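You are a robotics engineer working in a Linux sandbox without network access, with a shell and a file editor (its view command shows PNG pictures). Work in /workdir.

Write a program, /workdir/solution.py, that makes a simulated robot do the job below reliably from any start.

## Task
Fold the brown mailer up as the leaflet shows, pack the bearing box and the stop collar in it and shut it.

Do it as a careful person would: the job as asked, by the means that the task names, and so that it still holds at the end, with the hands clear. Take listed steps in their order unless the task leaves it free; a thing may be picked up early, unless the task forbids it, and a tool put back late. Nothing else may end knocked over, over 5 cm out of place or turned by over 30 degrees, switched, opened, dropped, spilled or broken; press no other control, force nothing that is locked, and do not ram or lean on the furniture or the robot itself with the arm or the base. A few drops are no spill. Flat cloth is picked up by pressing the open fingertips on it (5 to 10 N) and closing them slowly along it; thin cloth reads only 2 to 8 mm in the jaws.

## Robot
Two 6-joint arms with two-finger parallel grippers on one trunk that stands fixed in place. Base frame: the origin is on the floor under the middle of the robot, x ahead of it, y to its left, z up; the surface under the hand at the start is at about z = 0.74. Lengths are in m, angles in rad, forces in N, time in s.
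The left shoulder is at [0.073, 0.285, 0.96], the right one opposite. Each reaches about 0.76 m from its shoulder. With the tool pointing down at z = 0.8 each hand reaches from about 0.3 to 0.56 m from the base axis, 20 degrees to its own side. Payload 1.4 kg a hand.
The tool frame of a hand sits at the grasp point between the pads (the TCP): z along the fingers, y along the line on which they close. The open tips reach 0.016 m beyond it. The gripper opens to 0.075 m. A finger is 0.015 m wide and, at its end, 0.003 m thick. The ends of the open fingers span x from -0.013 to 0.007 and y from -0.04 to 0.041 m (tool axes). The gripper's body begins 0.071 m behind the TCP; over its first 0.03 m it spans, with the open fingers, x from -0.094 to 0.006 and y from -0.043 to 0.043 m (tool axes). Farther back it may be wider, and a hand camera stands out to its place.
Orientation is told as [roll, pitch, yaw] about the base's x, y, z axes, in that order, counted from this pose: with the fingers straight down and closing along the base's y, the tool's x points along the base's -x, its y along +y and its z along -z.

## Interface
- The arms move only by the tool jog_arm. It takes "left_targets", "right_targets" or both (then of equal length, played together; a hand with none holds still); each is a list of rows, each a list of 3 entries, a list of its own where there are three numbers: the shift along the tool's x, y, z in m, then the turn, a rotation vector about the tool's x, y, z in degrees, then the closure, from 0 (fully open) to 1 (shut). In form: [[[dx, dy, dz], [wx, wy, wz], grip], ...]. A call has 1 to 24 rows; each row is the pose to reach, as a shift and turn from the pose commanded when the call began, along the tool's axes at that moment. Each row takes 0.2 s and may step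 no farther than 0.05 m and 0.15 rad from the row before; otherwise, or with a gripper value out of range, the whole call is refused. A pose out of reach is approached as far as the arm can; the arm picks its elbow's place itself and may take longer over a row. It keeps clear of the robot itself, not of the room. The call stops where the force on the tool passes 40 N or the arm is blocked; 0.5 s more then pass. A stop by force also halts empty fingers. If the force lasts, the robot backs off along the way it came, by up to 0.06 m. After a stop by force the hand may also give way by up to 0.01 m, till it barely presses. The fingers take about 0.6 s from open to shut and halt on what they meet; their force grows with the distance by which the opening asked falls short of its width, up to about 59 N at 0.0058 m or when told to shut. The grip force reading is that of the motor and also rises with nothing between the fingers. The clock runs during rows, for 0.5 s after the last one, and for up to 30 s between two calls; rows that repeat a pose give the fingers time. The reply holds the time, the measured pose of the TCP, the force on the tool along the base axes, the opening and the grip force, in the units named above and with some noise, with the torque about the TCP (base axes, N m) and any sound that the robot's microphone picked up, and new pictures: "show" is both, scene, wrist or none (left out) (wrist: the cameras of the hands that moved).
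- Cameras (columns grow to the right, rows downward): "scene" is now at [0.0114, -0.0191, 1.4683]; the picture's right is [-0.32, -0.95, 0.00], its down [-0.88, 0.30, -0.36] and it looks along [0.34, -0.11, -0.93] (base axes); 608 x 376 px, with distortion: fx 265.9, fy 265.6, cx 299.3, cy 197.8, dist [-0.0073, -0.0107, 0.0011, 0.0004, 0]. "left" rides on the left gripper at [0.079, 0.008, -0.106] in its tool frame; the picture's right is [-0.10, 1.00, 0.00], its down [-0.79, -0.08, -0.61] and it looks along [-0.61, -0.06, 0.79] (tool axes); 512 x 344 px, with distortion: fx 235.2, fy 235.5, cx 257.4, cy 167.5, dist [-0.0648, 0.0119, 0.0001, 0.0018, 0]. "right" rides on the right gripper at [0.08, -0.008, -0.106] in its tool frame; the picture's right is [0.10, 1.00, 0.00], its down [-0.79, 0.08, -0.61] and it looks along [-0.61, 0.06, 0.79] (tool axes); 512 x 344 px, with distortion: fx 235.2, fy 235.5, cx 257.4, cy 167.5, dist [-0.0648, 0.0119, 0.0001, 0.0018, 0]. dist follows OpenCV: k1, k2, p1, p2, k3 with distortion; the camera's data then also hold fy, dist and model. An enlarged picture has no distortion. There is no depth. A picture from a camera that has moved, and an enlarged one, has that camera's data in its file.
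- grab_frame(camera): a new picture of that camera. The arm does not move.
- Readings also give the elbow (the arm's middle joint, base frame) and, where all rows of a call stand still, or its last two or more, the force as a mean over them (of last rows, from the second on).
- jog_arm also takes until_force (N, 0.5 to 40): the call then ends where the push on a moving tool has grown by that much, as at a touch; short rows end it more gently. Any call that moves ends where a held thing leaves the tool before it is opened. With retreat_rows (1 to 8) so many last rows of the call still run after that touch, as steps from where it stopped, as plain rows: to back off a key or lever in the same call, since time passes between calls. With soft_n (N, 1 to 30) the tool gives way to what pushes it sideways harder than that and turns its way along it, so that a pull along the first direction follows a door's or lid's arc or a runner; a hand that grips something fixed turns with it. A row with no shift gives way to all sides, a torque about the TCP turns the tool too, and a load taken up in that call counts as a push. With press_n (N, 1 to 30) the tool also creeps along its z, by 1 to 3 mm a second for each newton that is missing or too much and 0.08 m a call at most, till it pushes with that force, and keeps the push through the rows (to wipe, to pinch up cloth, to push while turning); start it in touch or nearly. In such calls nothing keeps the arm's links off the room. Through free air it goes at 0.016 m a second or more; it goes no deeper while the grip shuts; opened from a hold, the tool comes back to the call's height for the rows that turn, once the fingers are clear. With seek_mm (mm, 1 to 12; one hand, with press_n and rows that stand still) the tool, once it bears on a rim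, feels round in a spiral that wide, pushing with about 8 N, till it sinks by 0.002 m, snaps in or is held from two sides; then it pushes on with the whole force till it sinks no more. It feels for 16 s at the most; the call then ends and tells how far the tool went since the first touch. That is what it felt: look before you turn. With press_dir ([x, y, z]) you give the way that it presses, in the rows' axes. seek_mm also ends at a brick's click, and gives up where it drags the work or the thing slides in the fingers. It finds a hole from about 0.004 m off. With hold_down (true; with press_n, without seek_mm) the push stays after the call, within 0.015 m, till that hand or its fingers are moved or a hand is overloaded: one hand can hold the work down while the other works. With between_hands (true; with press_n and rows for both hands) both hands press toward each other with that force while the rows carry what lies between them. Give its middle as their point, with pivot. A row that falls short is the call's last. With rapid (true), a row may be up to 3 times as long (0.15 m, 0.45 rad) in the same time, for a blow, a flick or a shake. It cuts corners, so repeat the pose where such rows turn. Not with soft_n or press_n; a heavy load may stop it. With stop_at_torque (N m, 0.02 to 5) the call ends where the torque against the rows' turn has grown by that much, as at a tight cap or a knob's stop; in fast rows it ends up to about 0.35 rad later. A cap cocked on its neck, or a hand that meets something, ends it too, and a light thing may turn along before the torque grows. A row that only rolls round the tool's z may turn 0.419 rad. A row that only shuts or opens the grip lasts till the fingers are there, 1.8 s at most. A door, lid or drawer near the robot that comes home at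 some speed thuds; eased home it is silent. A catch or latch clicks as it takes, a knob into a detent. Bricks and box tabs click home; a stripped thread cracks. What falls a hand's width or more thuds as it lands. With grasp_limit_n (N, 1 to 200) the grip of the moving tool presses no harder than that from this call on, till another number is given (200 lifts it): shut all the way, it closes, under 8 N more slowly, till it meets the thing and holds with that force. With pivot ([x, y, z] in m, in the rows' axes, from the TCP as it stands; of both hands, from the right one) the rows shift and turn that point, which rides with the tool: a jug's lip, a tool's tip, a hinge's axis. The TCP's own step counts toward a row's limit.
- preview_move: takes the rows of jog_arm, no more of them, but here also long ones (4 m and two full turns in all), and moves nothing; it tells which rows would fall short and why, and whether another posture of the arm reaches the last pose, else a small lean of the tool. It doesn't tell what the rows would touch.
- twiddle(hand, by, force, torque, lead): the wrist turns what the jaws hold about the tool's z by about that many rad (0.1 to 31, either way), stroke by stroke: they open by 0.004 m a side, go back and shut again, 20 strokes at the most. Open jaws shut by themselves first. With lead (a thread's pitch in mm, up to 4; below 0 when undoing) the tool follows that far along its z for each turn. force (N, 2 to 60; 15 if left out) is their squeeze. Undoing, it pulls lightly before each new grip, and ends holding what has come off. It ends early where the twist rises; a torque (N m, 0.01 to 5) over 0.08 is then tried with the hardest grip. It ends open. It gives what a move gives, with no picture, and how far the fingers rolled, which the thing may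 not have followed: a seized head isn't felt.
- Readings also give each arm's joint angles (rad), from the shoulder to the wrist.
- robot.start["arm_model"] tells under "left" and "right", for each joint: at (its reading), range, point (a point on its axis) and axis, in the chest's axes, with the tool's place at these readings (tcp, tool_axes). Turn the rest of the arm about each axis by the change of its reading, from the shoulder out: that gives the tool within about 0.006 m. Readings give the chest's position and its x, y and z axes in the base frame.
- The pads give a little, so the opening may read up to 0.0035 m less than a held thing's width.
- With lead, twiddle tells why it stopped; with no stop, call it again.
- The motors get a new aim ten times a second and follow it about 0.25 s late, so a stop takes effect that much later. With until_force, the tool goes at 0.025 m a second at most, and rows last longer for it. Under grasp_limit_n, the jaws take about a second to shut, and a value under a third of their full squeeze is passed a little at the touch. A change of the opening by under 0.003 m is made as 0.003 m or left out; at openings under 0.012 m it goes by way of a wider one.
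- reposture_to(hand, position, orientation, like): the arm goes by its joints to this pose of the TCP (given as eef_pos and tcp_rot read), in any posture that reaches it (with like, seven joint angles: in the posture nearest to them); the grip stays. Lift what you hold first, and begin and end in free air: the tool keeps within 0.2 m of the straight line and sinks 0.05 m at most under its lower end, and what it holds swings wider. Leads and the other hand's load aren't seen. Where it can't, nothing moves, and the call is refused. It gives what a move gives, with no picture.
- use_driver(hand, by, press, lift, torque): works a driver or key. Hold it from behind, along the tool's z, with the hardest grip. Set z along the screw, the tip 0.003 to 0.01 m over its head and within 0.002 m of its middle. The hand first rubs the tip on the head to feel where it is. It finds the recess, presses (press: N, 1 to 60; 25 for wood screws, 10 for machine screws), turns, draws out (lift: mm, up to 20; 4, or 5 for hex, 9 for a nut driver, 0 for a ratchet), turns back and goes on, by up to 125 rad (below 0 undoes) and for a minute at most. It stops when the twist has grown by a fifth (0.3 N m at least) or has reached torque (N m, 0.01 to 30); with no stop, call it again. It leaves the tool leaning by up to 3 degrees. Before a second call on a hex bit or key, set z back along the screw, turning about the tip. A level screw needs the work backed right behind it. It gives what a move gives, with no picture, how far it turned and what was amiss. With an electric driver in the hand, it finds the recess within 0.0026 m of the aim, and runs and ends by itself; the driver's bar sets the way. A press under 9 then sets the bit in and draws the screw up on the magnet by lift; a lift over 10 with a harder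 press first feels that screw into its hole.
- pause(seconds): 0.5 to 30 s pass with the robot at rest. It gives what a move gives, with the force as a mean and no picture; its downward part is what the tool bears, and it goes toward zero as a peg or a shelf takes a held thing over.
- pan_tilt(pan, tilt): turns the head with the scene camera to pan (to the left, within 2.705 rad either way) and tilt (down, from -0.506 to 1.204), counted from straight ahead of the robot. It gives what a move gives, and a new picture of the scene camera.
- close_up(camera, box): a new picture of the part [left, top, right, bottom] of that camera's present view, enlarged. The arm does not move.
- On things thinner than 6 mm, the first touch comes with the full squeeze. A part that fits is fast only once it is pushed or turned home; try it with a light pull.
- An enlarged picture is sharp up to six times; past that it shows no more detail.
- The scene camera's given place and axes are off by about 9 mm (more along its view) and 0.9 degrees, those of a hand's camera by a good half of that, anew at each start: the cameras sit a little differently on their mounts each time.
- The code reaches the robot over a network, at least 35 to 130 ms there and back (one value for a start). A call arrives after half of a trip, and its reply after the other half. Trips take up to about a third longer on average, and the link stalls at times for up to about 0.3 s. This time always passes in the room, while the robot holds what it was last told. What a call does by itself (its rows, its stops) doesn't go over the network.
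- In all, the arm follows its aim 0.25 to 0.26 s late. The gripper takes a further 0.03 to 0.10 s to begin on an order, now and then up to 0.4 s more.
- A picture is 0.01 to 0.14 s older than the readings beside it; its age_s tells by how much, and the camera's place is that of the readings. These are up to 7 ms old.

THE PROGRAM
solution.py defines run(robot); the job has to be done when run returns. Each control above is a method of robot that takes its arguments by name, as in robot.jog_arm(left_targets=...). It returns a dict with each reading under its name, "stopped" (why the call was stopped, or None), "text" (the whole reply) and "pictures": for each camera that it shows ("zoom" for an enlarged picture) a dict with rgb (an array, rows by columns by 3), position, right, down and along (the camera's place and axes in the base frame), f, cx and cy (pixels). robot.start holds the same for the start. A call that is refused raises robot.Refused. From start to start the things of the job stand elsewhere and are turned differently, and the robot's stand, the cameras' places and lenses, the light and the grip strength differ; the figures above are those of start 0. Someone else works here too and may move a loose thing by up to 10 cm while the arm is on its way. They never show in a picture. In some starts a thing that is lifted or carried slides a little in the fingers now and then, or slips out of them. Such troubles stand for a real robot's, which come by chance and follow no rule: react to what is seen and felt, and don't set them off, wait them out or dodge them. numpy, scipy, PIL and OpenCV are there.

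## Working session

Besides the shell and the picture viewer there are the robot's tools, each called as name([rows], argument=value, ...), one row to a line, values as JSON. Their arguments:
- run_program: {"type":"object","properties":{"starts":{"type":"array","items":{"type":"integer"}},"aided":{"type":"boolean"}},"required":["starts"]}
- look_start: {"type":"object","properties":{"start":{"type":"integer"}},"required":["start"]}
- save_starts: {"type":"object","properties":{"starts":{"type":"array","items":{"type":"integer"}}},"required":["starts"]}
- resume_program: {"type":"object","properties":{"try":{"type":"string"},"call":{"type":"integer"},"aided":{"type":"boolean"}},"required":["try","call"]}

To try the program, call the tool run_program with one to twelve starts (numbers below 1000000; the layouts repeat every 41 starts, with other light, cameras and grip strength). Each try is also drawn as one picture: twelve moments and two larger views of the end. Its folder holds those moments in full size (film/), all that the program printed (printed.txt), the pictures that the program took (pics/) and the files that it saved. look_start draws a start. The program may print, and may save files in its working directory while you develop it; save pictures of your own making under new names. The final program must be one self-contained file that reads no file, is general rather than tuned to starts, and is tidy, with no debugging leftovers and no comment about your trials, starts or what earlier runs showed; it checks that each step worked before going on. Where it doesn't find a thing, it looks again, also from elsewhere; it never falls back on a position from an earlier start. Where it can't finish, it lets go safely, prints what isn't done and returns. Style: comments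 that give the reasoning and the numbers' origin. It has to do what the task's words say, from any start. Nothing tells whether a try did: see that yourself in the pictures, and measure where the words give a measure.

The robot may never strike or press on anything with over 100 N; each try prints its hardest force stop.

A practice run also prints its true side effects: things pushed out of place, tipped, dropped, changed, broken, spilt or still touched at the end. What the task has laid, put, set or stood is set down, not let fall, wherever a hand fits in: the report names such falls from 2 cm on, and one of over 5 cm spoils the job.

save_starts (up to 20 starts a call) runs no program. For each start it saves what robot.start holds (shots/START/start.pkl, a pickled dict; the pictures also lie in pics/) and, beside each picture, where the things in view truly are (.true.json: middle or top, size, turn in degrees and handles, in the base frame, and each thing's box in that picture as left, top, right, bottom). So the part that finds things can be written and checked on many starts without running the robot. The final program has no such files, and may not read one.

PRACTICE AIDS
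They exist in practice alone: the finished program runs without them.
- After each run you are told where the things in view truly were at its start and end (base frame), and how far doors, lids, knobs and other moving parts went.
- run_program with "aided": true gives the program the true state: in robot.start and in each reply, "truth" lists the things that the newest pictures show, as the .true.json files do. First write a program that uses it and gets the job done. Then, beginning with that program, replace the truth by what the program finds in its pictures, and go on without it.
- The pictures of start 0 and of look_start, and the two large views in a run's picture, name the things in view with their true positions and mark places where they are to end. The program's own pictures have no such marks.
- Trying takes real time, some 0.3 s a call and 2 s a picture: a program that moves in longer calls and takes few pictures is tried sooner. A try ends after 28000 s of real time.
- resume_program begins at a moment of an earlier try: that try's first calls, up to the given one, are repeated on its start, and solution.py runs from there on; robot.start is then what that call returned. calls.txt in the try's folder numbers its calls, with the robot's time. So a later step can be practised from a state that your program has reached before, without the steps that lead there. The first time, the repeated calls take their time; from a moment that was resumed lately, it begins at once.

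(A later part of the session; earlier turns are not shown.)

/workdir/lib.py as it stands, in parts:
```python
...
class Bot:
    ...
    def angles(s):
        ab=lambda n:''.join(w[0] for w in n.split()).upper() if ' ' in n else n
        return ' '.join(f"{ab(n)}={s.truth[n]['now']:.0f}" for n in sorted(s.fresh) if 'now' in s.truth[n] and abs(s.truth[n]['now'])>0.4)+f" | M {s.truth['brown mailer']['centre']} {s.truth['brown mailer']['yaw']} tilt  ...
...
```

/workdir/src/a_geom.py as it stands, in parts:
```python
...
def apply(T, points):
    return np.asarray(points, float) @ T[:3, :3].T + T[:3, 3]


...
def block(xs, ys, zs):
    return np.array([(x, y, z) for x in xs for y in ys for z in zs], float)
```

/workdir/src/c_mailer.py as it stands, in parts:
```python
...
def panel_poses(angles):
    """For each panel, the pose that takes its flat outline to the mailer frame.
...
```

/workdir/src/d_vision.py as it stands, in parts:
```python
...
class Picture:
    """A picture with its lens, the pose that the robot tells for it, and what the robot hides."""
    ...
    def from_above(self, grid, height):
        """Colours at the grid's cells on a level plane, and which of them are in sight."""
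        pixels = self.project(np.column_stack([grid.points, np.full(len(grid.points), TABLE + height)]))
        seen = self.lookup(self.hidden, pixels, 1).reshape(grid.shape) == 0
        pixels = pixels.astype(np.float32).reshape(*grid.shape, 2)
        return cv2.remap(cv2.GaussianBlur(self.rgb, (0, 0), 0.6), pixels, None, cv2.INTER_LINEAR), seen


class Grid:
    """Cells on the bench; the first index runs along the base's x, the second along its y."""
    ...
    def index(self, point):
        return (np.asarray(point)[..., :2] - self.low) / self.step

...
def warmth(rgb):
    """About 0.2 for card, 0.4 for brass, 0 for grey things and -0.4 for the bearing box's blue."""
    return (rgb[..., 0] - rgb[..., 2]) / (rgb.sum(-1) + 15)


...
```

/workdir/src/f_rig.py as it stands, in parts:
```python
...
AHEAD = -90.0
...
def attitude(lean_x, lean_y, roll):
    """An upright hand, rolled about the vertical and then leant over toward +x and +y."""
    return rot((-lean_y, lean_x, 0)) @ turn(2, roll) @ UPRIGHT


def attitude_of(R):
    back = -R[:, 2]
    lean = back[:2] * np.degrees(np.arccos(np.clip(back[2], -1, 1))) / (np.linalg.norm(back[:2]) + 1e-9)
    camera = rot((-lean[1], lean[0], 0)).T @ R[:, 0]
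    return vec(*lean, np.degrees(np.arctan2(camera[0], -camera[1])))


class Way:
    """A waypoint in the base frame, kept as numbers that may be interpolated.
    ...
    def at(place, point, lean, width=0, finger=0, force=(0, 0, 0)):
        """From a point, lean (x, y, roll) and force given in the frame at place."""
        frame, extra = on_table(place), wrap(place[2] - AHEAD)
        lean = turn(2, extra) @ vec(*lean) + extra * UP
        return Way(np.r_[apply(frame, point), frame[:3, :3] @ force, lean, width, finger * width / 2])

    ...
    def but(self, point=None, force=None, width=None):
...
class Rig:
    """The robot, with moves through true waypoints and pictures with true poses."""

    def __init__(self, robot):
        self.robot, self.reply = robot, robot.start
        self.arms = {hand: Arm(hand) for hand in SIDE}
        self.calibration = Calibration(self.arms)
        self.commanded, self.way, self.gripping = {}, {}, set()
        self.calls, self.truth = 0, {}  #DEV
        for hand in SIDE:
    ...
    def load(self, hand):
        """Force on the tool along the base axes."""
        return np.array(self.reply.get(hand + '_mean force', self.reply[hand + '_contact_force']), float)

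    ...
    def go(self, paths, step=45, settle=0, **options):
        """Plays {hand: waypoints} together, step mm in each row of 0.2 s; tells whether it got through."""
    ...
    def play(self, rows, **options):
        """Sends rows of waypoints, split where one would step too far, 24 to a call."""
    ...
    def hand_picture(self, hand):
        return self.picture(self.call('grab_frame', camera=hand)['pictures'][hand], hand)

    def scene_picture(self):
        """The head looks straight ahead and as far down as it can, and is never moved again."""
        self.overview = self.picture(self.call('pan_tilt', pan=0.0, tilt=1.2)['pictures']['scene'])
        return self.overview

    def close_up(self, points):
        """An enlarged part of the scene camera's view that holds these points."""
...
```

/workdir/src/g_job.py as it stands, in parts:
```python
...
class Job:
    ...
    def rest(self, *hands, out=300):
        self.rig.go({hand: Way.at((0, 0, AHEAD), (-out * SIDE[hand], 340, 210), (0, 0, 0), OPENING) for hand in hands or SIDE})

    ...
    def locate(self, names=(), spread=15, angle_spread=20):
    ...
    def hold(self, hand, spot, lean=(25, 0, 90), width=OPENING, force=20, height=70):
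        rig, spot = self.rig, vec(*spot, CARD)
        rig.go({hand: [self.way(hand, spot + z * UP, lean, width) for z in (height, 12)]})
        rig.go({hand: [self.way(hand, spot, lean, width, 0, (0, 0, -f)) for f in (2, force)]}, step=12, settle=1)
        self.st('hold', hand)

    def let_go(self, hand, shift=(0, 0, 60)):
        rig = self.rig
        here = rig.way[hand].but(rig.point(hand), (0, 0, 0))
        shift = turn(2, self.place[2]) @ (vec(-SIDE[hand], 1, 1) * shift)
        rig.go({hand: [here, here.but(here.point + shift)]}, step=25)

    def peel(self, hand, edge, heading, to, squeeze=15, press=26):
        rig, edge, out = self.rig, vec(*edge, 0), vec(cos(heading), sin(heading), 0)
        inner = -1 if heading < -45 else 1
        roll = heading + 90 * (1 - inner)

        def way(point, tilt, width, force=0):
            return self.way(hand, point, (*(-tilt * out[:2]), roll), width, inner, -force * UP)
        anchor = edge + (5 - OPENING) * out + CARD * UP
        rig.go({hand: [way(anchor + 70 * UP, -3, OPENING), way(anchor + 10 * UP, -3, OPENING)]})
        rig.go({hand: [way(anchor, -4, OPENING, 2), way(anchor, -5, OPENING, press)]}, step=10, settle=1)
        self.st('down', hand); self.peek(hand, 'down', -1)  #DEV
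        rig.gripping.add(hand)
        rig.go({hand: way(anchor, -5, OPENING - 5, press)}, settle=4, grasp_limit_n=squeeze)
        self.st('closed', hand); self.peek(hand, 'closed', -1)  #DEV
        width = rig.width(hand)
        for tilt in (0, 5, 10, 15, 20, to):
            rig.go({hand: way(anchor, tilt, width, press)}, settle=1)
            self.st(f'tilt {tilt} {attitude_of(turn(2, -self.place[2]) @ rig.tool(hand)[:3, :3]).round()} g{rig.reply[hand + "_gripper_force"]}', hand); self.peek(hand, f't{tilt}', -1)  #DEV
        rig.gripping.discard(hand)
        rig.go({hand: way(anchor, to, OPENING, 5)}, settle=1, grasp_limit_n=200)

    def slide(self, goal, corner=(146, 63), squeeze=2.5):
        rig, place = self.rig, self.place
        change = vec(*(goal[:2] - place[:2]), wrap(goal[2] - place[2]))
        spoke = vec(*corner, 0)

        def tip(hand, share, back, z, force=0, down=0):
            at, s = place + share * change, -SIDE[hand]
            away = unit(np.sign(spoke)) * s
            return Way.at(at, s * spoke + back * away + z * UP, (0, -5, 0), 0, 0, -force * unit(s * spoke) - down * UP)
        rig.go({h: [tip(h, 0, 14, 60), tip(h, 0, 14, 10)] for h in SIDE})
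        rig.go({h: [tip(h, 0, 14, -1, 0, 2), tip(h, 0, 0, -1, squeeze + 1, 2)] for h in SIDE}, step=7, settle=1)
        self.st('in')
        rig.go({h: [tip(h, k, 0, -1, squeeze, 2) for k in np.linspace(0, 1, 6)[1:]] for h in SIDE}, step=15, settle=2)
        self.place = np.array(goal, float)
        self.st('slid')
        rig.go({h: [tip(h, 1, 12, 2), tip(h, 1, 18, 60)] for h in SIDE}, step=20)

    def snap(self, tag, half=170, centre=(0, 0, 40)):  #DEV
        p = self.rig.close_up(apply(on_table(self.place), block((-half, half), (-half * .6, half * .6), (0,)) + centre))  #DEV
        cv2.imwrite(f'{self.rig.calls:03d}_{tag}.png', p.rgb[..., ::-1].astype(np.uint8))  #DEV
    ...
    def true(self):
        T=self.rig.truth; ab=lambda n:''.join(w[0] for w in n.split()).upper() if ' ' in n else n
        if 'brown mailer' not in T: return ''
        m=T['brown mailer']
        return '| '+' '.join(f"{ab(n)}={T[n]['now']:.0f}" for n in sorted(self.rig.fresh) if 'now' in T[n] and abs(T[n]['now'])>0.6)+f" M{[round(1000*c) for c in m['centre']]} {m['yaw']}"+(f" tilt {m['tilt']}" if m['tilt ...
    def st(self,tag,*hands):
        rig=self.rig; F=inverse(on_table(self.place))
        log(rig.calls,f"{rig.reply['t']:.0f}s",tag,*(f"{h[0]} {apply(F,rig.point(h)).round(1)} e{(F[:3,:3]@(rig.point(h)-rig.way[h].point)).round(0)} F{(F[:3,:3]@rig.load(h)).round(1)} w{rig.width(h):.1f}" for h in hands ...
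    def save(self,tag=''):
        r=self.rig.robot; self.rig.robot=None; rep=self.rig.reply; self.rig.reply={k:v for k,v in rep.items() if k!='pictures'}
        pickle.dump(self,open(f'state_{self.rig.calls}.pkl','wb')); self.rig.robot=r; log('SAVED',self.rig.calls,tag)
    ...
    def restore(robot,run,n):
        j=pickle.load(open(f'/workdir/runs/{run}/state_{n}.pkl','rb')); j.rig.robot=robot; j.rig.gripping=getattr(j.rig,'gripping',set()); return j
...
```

```bash
cd /workdir; python3 - <<'E'
import re
s=open('src/g_job.py').read()
a=s.index("    def peel("); b=s.index("    def slide(")
s=s[:a]+'''    def peel(self, hand, edge, heading, to, lean=0, squeeze=15, press=26):
        rig, edge, out = self.rig, vec(*edge, 0), vec(cos(heading), sin(heading), 0)
        inner = -1 if heading < -45 else 1
        level = rot(lean * out) @ attitude(0, 0, heading + 90 * (1 - inner))

        def way(point, tilt, width, force=0):
            return self.way(hand, point, attitude_of(rot(tilt * np.cross(out, UP)) @ level), width, inner, -force * UP)
        anchor = edge + (5 - OPENING) * out + (CARD + 6 * abs(sin(lean))) * UP
        rig.go({hand: [way(anchor + 70 * UP, -3, OPENING), way(anchor + 10 * UP, -3, OPENING)]})
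        rig.go({hand: [way(anchor, -4, OPENING, 2), way(anchor, -5, OPENING, press)]}, step=10, settle=1)
        self.st('down', hand)
        rig.gripping.add(hand)
        rig.go({hand: way(anchor, -5, OPENING - 5, press)}, settle=4, grasp_limit_n=squeeze)
        self.st('closed', hand)
        width = rig.width(hand)
        rig.play([{hand: way(anchor, tilt, width, press)} for tilt in np.linspace(-5, to, 12)[1:]])
        self.st('tilted', hand)
        rig.gripping.discard(hand)
        rig.go({hand: [way(anchor, to, OPENING, 8)] * 2}, settle=2, grasp_limit_n=200)
        self.let_go(hand)

'''+s[b:]
open('src/g_job.py','w').write(s)
E
cat > solution.py <<'E'
import sys; sys.path.insert(0,'/workdir/src')
from g_job import *
def run(robot):
    j=Job.restore(robot,'025_start17',120); rig=j.rig; R,Lh='right','left'
    j.angles={'front':75}
    j.peel(R,(134.5,186),0,28,25); j.st('peeled',R)
    on=lambda th,x,y,z=-CARD/2,w=18: apply(panel_poses({'back':th,'right wing':w})['right wing'],(x,y,z))
    nr=lambda th: panel_poses({'back':th})['back'][:3,2]
    W=lambda p,lean,F=(0,0,0): j.way(R,p,lean,0,0,F)
    rig.go({R:W((160,180,70),(50,-10,0))})
    j.hold(Lh,(0,-5),(25,0,90),50,20)
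    rig.go({R:[W((150,180,20),(55,-10,0)),W((145,180,2),(55,-10,0)),W((118,180,2),(55,-10,0))]},step=20); j.st('under',R); j.snap('under')
    def push(th): 
        k=[0,15,35,60,90,115,136]
        return W(on(th,114,180,-4),[np.interp(th,k,v) for v in ([55,62,70,70,52,40,40],[-10,-10,-10,0,10,10,10],[0]*7)],1.5*nr(th))
    for th in (10,20,35,50,65,80):
        rig.go({R:push(th)},step=15,settle=1); j.st(f'th {th}',R)
    j.snap('80')
    rig.go({R:[push(th).but(force=0) for th in (65,50,35)]},step=25); j.st('back',R)
    j.let_go(Lh,(30,0,110)); j.hold(Lh,(200,0),(25,0,90),65,24,height=110)
    for th in (50,65,80,95,110,120,130,140,145):
        rig.go({R:push(th)},step=15,settle=1); j.st(f'th {th}',R)
    j.snap('140')
    rig.go({R:[push(th).but(force=0) for th in (130,115,100,85,68)]},step=25); j.st('back',R)
    j.let_go(R,(70,0,20)); j.let_go(Lh); j.rest(); j.angles.update({'back':75,'right wing':11}); j.locate(['back']); j.snap('end'); j.save()
E
```

```text
(no output)
```

resume_program(try="025_start17", call=120, aided=true)

```text
start 17: the program crashed; ended at 193 s after 3 calls; force stops 0; side effects: spares mailer right dust is still touched; picture: runs/026_start17/film.png
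truly, at the start (base frame, m): brown mailer middle [0.416, -0.052, 0.741], turned -105.0 degrees; bearing box middle [0.534, 0.222, 0.749], turned 45.0 degrees; brown mailer inside top [0.42, -0.053, 0.743], turned -105.0 degrees; stop collar middle [0.528, -0.239, 0.748], turned 26.0 degrees; brown mailer right inner wall middle [0.367, -0.24, 0.742], turned to -0.0 degrees (shut 90.0, open 0.0); brown mailer right wall top middle [0.376, -0.207, 0.742], turned to -0.0 degrees (shut 90.0, open 0.0); brown mailer right outer wall middle [0.385, -0.173, 0.742], turned to 0.0 degrees (shut 90.0, open 0.0); brown mailer right front ear middle [0.303, -0.141, 0.742], turned to 0.0 degrees (shut 90.0, open 0.0); brown mailer left inner wall middle [0.465, 0.136, 0.742], turned to 0.0 degrees (shut 90.0, open 0.0)
truly, at the end (base frame, m): brown mailer middle [0.402, -0.004, 0.742], turned -93.0 degrees; bearing box middle [0.534, 0.222, 0.749], turned 45.0 degrees; brown mailer inside top [0.406, -0.005, 0.743], turned -93.0 degrees; stop collar middle [0.528, -0.239, 0.748], turned 26.0 degrees; brown mailer right lid wing middle [0.572, -0.118, 0.742], turned to 0.4 degrees (shut 90.0, open 0.0); brown mailer right back ear middle [0.483, -0.123, 0.742], turned to 0.0 degrees (shut 90.0, open 0.0); brown mailer lid middle [0.577, -0.013, 0.741], turned to 0.0 degrees (shut 90.0, open 0.0); brown mailer tuck flap middle [0.659, -0.016, 0.742], turned to 0.0 degrees (shut 90.0, open 0.0); brown mailer back wall middle [0.49, -0.008, 0.742], turned to -0.0 degrees (shut 90.0, open 0.0); brown mailer right outer wall middle [0.396, -0.129, 0.742], turned to 0.0 degrees (shut 90.0, open 0.0); brown mailer right wall top middle [0.395, -0.164, 0.742], turned to 0.0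 degrees (shut 90.0, open 0.0); brown mailer right inner wall middle [0.393, -0.198, 0.742], turned to 0.0 degrees (shut 90.0, open 0.0); brown mailer left lid wing middle [0.582, 0.093, 0.742], turned to 0.1 degrees (shut 90.0, open 0.0); brown mailer left back ear middle [0.494, 0.106, 0.742], turned to 0.0 degrees (shut 90.0, open 0.0); brown mailer right front ear middle [0.332, -0.116, 0.771], turned to -1.0 degrees (shut 90.0, open 0.0); brown mailer left inner wall middle [0.411, 0.19, 0.742], turned to 0.0 degrees (shut 90.0, open 0.0)
truly, parts that move: brown mailer right inner wall turns from 90 (shut) to 0 (open) degrees: -0 at the start, -0 to -0 on the way, 0 at the end; brown mailer right wall top turns from 90 (shut) to 0 (open) degrees: -0 at the start, -0 to -0 on the way, 0 at the end; brown mailer right outer wall turns from 90 (shut) to 0 (open) degrees: 0 at the start, 0 to 0.1 on the way, 0 at the end; brown mailer right front ear turns from 90 (shut) to 0 (open) degrees: 0 at the start, -1.8 to 0 on the way, -1 at the end; brown mailer left inner wall turns from 90 (shut) to 0 (open) degrees: 0 at the start, 0 to 0 on the way, 0 at the end; brown mailer front wall turns from 90 (shut) to 0 (open) degrees: 11.3 at the start, 11.3 to 135.5 on the way, 75.3 at the end; brown mailer left front ear turns from 90 (shut) to 0 (open) degrees: 0 at the start, -1.8 to 0 on the way, -1 at the end; brown mailer back wall turns from 90 (shut) to 0 (open) degrees: 0 at the start, 0 to 0.6 on the way, -0 at the end
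Traceback (most recent call last):
  File "solution.py", line 6, in run
    j.peel(R,(134.5,186),0,28,25); j.st('peeled',R)
    ~~~~~~^^^^^^^^^^^^^^^^^^^^^^^
  File "/workdir/src/g_job.py", line 93, in peel
    rig.play([{hand: way(anchor, tilt, width, press)} for tilt in np.linspace(-5, to, 12)[1:]])
    ~~~~~~~~^^^^^^^^^^^^^^^^^^^^^^^^^^^^^^^^^^^^^^^^^^^^^^^^^^^^^^^^^^^^^^^^^^^^^^^^^^^^^^^^^^^
  File "/workdir/src/f_rig.py", line 134, in play
    self.check(rows)  #DEV
    ~~~~~~~~~~^^^^^^
  File "/workdir/src/f_rig.py", line 200, in check
    if m<-4: raise Failed('reach')
             ^^^^^^^^^^^^^^^^^^^^^
a_geom.Failed: reach
```

```bash
cd /workdir; ./rr 60; ./vv 2 0.7
```

```text
/workdir/runs/026_start17/
STOP 122 stopped in row 21 (right hand): the arm was blocked (hand on something outside); the commanded pose is now the measured one
 > 122 stops so far: 1
 > 122 stopped in row 21 (right hand): the arm was blocked (hand on something outside); the commanded pose is now the measured one
122 191s down r [67.6 184.5 7.7] e[-1 2 2] F[-0 0.4 4.7] w72.9 | FW=75 RFE=-1 M[402, -3, 742] -93.0
STOP 123 stopped in row 7 (right hand): the arm was blocked (hand on something outside); the commanded pose is now the measured one
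 > 123 stops so far: 2
 > 123 stopped in row 7 (right hand): the arm was blocked (hand on something outside); the commanded pose is now the measured one
123 193s closed r [67.2 194.5 17.4] e[-6 12 12] F[-2.9 2.1 26.8] w61.7 | FW=75 RFE=-1 M[402, -4, 742] -93.0
REACH 124 right -35.1 [30 86 14 71 36 23]
28.03:27
missing /workdir/runs/026_start17//[0-9]*.png[ WARN:0@0.008] global loadsave.cpp:275 findDecoder imread_('/workdir/runs/026_start17//[0-9]*.png'): can't open/read file: check file path/integrity
Traceback (most recent call last):
  File "/workdir/mont.py", line 12, in <module>
    H=max(i.shape[0] for i in ims); W=max(i.shape[1] for i in ims)
ValueError: max() iterable argument is empty
```

```bash
cd /workdir
cat > t_or.py <<'E'
import sys,pickle,json; sys.path.insert(0,'/workdir/src')
from f_rig import *
ims=[]
for n in map(int,sys.argv[1:]):
    S=pickle.load(open(f'shots/{n}/start.pkl','rb')); p=Picture(S['pictures']['scene']); g=Grid((0,-750),(1000,750),4)
    rgb,seen=p.from_above(g,0); im=(255*(rgb*seen[...,None]/255)**.55).astype(np.uint8)[::-1,::-1,::-1].copy()
    for x in range(200,1000,200): cv2.line(im,(0,250-x//4),(8,250-x//4),(0,255,255))
    cv2.putText(im,str(n),(10,20),0,.7,(0,255,255),2); ims.append(im)
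cv2.imwrite('v/m.png',np.vstack([np.hstack(ims[i:i+4]) for i in range(0,len(ims),4)]))
E
python3 t_or.py $(seq 0 19)
```

```text
(no output)
```

View /workdir/v/m.png

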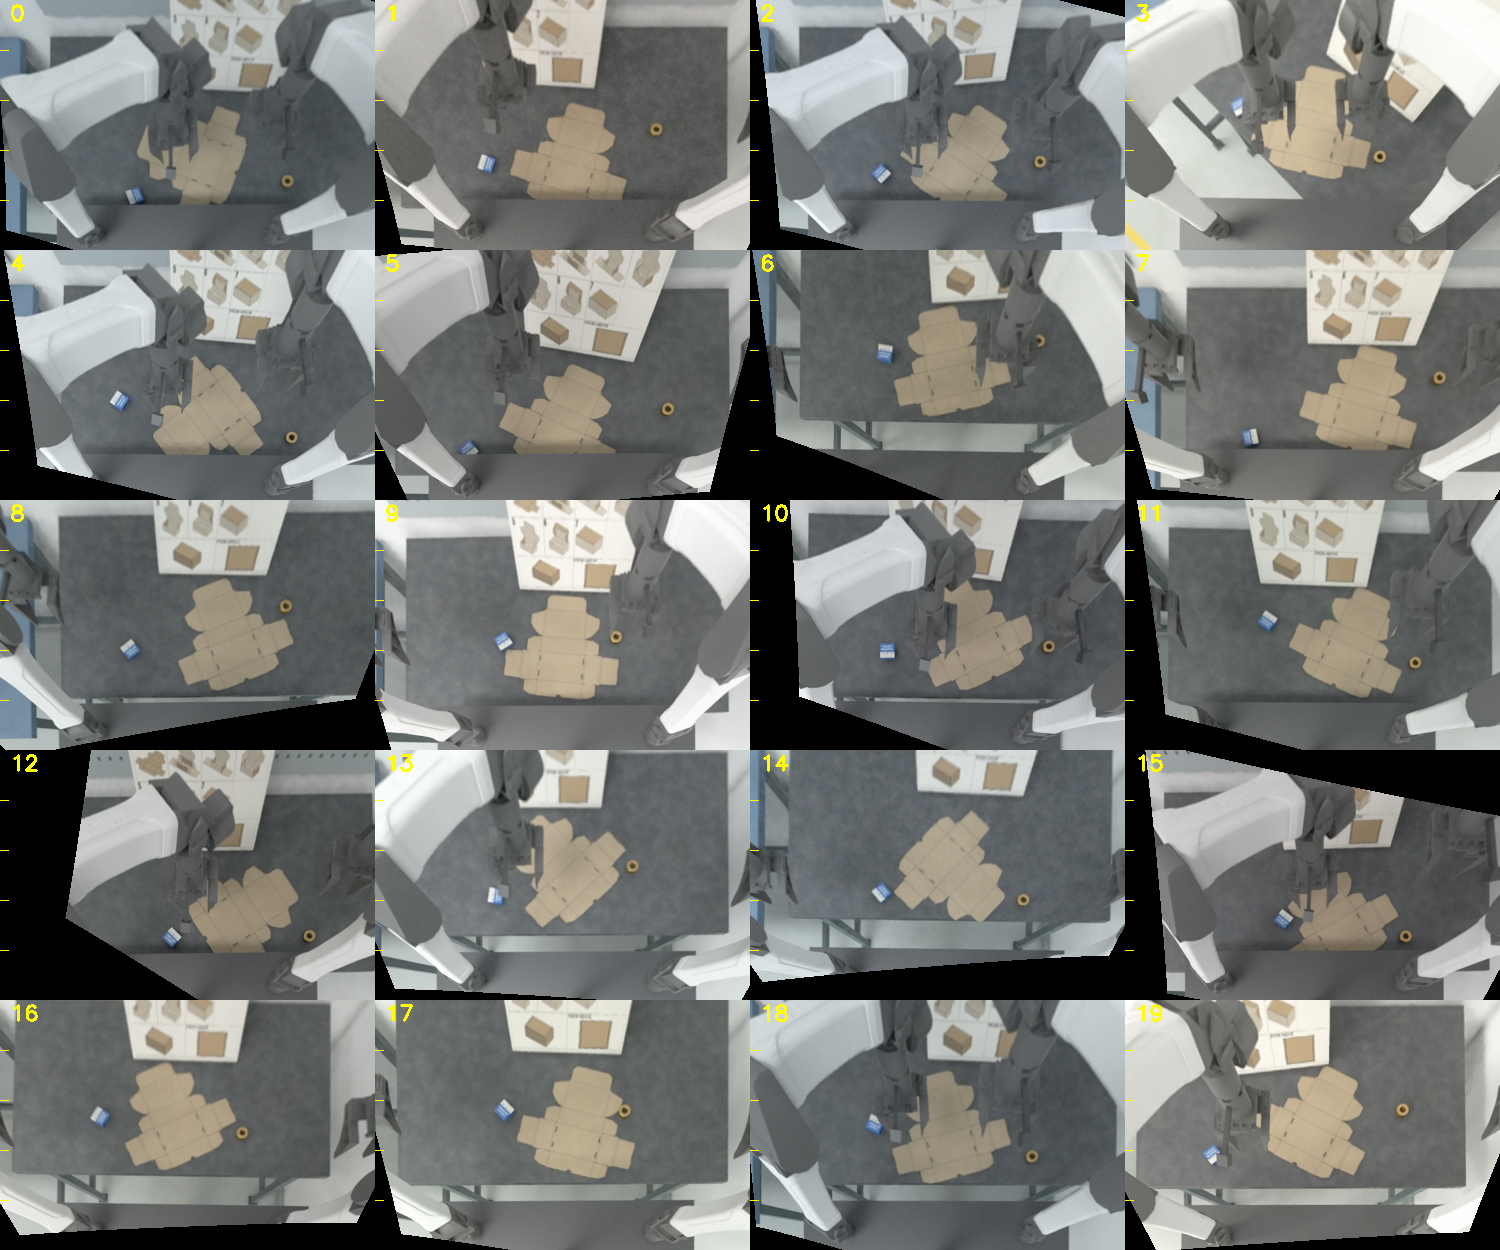

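```bash
cd /workdir; cat > solution.py <<'E'
import sys; sys.path.insert(0,'/workdir/src')
from g_job import *
def run(robot):
    j=Job.restore(robot,'021_start17',79); rig=j.rig; R,Lh='right','left'
    P=[rig.scene_picture()]
    for h,n in ((Lh,'bearing box'),(R,'stop collar')):
        c=1000*np.array(rig.truth[n]['centre']); log(n,rig.truth[n])
        P.append(rig.close_up(c+block((-60,60),(-60,60),(0,))))
        rig.go({h:Way.at((c[0],c[1],AHEAD),(0,0,70),(0,-20,0),75)},settle=2); P.append(rig.hand_picture(h))
    pickle.dump(P,open('P.pkl','wb'))
    for i,p in enumerate(P): cv2.imwrite(f'{i}.png',p.rgb[...,::-1].astype(np.uint8))
E
```

```text
(no output)
```

resume_program(try="021_start17", call=79, aided=true)

```text
start 17: the program ran to its end; ended at 138 s after 7 calls; force stops 0; side effects: none; picture: runs/027_start17/film.png
truly, at the start (base frame, m): brown mailer middle [0.416, -0.052, 0.741], turned -105.0 degrees; bearing box middle [0.534, 0.222, 0.749], turned 45.0 degrees; brown mailer inside top [0.42, -0.053, 0.743], turned -105.0 degrees; stop collar middle [0.528, -0.239, 0.748], turned 26.0 degrees; brown mailer right inner wall middle [0.367, -0.24, 0.742], turned to -0.0 degrees (shut 90.0, open 0.0); brown mailer right wall top middle [0.376, -0.207, 0.742], turned to -0.0 degrees (shut 90.0, open 0.0); brown mailer right outer wall middle [0.385, -0.173, 0.742], turned to 0.0 degrees (shut 90.0, open 0.0); brown mailer right front ear middle [0.303, -0.141, 0.742], turned to 0.0 degrees (shut 90.0, open 0.0); brown mailer left inner wall middle [0.465, 0.136, 0.742], turned to 0.0 degrees (shut 90.0, open 0.0)
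truly, at the end (base frame, m): brown mailer middle [0.404, -0.002, 0.742], turned -93.0 degrees; bearing box middle [0.534, 0.222, 0.749], turned 45.0 degrees; brown mailer inside top [0.408, -0.002, 0.743], turned -93.0 degrees; stop collar middle [0.528, -0.239, 0.748], turned 26.0 degrees; brown mailer left inner wall middle [0.414, 0.192, 0.742], turned to 0.0 degrees (shut 90.0, open 0.0); brown mailer left back ear middle [0.496, 0.108, 0.742], turned to 0.0 degrees (shut 90.0, open 0.0); brown mailer right back ear middle [0.484, -0.122, 0.742], turned to 0.0 degrees (shut 90.0, open 0.0); brown mailer left wall top middle [0.412, 0.157, 0.742], turned to 0.2 degrees (shut 90.0, open 0.0); brown mailer right inner wall middle [0.394, -0.196, 0.742], turned to 0.0 degrees (shut 90.0, open 0.0); brown mailer right lid wing middle [0.573, -0.116, 0.742], turned to 0.0 degrees (shut 90.0, open 0.0); brown mailer left lid wing middle [0.584, 0.094, 0.742], turned to 0.0 degrees (shut 90.0, open 0.0); brown mailer right wall top middle [0.395, -0.162, 0.742], turned to 0.0 degrees (shut 90.0, open 0.0); brown mailer left outer wall middle [0.41, 0.123, 0.742], turned to 0.0 degrees (shut 90.0, open 0.0); brown mailer right outer wall middle [0.397, -0.127, 0.742], turned to -0.0 degrees (shut 90.0, open 0.0); brown mailer left front ear middle [0.323, 0.117, 0.742], turned to 0.0 degrees (shut 90.0, open 0.0); brown mailer back wall middle [0.492, -0.007, 0.742], turned to -0.0 degrees (shut 90.0, open 0.0)
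truly, parts that move: brown mailer right inner wall turns from 90 (shut) to 0 (open) degrees: -0 at the start, -0 to -0 on the way, 0 at the end; brown mailer right wall top turns from 90 (shut) to 0 (open) degrees: -0 at the start, -0 to -0 on the way, 0 at the end; brown mailer right outer wall turns from 90 (shut) to 0 (open) degrees: 0 at the start, 0 to 0 on the way, -0 at the end; brown mailer right front ear turns from 90 (shut) to 0 (open) degrees: 0 at the start, 0 to 0 on the way, 0 at the end; brown mailer left inner wall turns from 90 (shut) to 0 (open) degrees: 0 at the start, 0 to 0 on the way, 0 at the end; brown mailer left wall top turns from 90 (shut) to 0 (open) degrees: 0.2 at the start, 0.2 to 0.2 on the way, 0.2 at the end; brown mailer left front ear turns from 90 (shut) to 0 (open) degrees: 0 at the start, 0 to 0 on the way, 0 at the end; brown mailer left outer wall turns from 90 (shut) to 0 (open) degrees: 0 at the start, 0 to 0 on the way, 0 at the end
```

```bash
cd /workdir; ./rr 60; ./vv 3 0.8
```

```text
/workdir/runs/027_start17/
bearing box {'name': 'bearing box', 'centre': [0.534, 0.222, 0.749], 'size': [0.054, 0.054, 0.018], 'yaw': 45.0, 'tilt': 0, 'foot_top_z': [0.74, 0.758]}
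stop collar {'name': 'stop collar', 'centre': [0.528, -0.239, 0.748], 'size': [0.044, 0.044, 0.017], 'yaw': 26.0, 'tilt': 0, 'foot_top_z': [0.74, 0.757]}
28.03:29
```

View /workdir/v/m.png

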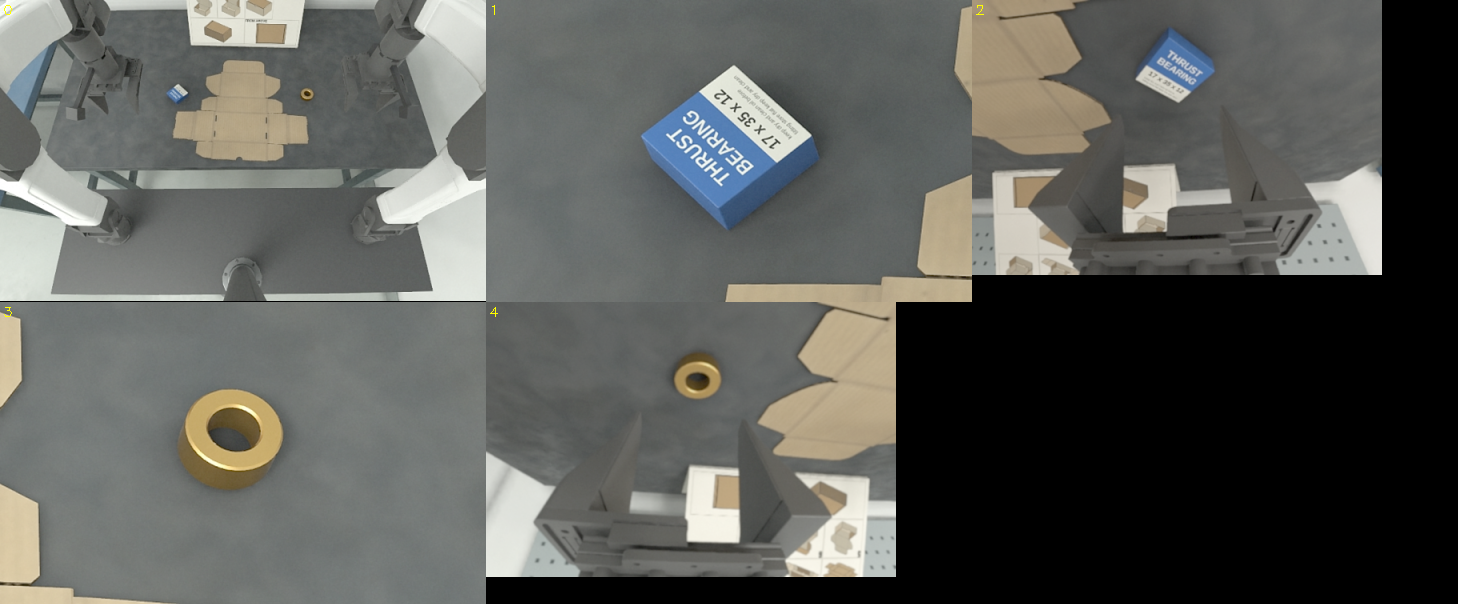

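```bash
cd /workdir; cat > t_col.py <<'E'
import sys,pickle,json; sys.path.insert(0,'/workdir/src')
from f_rig import *
for n in range(20):
    S=pickle.load(open(f'shots/{n}/start.pkl','rb')); p=Picture(S['pictures']['scene']); T={t['name']:t for t in json.load(open(f'shots/{n}/pics/000_scene.true.json'))['things']}
    g=Grid((250,-500),(550,500),4); rgb,seen=p.from_above(g,0); v=rgb.sum(-1); w=warmth(rgb)
    dark=seen&(v<np.percentile(v[seen],50)); tab=np.median(rgb[dark],0); card=np.median(rgb[seen&(w>.1)&(w<.3)],0)
    out=f"{n} table {tab.round()} w{warmth(tab):.2f} hi{np.percentile(v[seen&(abs(w)<.06)],75)/tab.sum():.1f} card x{card.sum()/tab.sum():.1f} w{warmth(card):.2f} {np.percentile(w[seen&(w>.1)&(v>card.sum()*.8)],98):.2f}"
    for k in ('bearing box','stop collar'):
        if k in T:
            b=[v for kk,v in T[k].items() if 'box' in kk][0]; c=p.rgb[int(b[1]):int(b[3]),int(b[0]):int(b[2])].reshape(-1,3); ww=warmth(c)
            out+=f" | {np.percentile(ww,(3,15) if 'box' in k else (85,97)).round(2)} x{np.percentile(c.sum(1),96)/tab.sum():.1f}"
    print(out)
E
python3 t_col.py
```

```text
0 table [31. 35. 37.] w-0.05 hi1.3 card x2.5 w0.11 0.11 | [-0.38 -0.33] x3.5 | [0.27 0.4 ] x2.2
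1 table [40. 40. 39.] w0.01 hi1.2 card x2.4 w0.16 0.18 | [-0.36 -0.29] x4.9 | [0.38 0.49] x2.2
2 table [38. 42. 45.] w-0.05 hi1.3 card x2.4 w0.11 0.12 | [-0.35 -0.29] x4.1 | [0.3  0.43] x2.3
3 table [48. 50. 47.] w0.01 hi3.6 card x2.8 w0.15 0.16 | [-0.24 -0.2 ] x5.1 | [0.39 0.5 ] x2.4
4 table [39. 43. 45.] w-0.04 hi1.3 card x2.3 w0.12 0.12 | [-0.46 -0.36] x5.0 | [0.33 0.45] x2.3
5 table [38. 39. 39.] w-0.01 hi1.1 card x2.4 w0.15 0.15 | [-0.34 -0.3 ] x2.8 | [0.36 0.49] x2.4
6 table [35. 38. 37.] w-0.01 hi1.4 card x2.3 w0.14 0.15 | [-0.39 -0.33] x4.6 | [0.29 0.47] x2.4
7 table [47. 48. 46.] w0.00 hi1.1 card x2.3 w0.16 0.17 | [-0.32 -0.27] x3.7 | [0.43 0.5 ] x2.1
8 table [36. 39. 40.] w-0.03 hi1.1 card x2.3 w0.13 0.13 | [-0.42 -0.31] x4.2 | [0.34 0.46] x2.2
9 table [51. 53. 53.] w-0.01 hi1.2 card x2.4 w0.14 0.15 | [-0.31 -0.26] x4.0 | [0.35 0.52] x2.5
10 table [35. 37. 39.] w-0.03 hi1.2 card x2.3 w0.12 0.13 | [-0.38 -0.34] x4.9 | [0.37 0.46] x2.3
11 table [38. 41. 40.] w-0.02 hi1.2 card x2.4 w0.14 0.15 | [-0.38 -0.32] x4.0 | [0.36 0.46] x2.3
12 table [34. 35. 35.] w-0.01 hi1.3 card x2.3 w0.14 0.15 | [-0.36 -0.32] x4.8 | [0.35 0.46] x2.2
13 table [49. 53. 54.] w-0.03 hi1.2 card x2.2 w0.13 0.14 | [-0.37 -0.31] x4.6 | [0.3  0.44] x2.0
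14 table [41. 46. 49.] w-0.05 hi1.8 card x2.4 w0.11 0.12 | [-0.37 -0.3 ] x4.1 | [0.29 0.46] x2.3
15 table [31. 32. 32.] w-0.01 hi1.3 card x2.5 w0.15 0.16 | [-0.35 -0.3 ] x4.6 | [0.36 0.46] x2.4
16 table [40. 42. 41.] w-0.01 hi1.3 card x2.6 w0.15 0.16 | [-0.39 -0.29] x4.3 | [0.35 0.47] x2.4
17 table [46. 49. 48.] w-0.01 hi1.2 card x2.4 w0.15 0.15 | [-0.36 -0.29] x4.0 | [0.41 0.52] x2.3
18 table [32. 36. 37.] w-0.05 hi1.3 card x2.4 w0.11 0.12 | [-0.44 -0.37] x5.0 | [0.33 0.44] x2.3
19 table [49. 51. 49.] w0.00 hi1.2 card x2.5 w0.16 0.17 | [-0.31 -0.25] x4.8 | [0.47 0.56] x2.5
```

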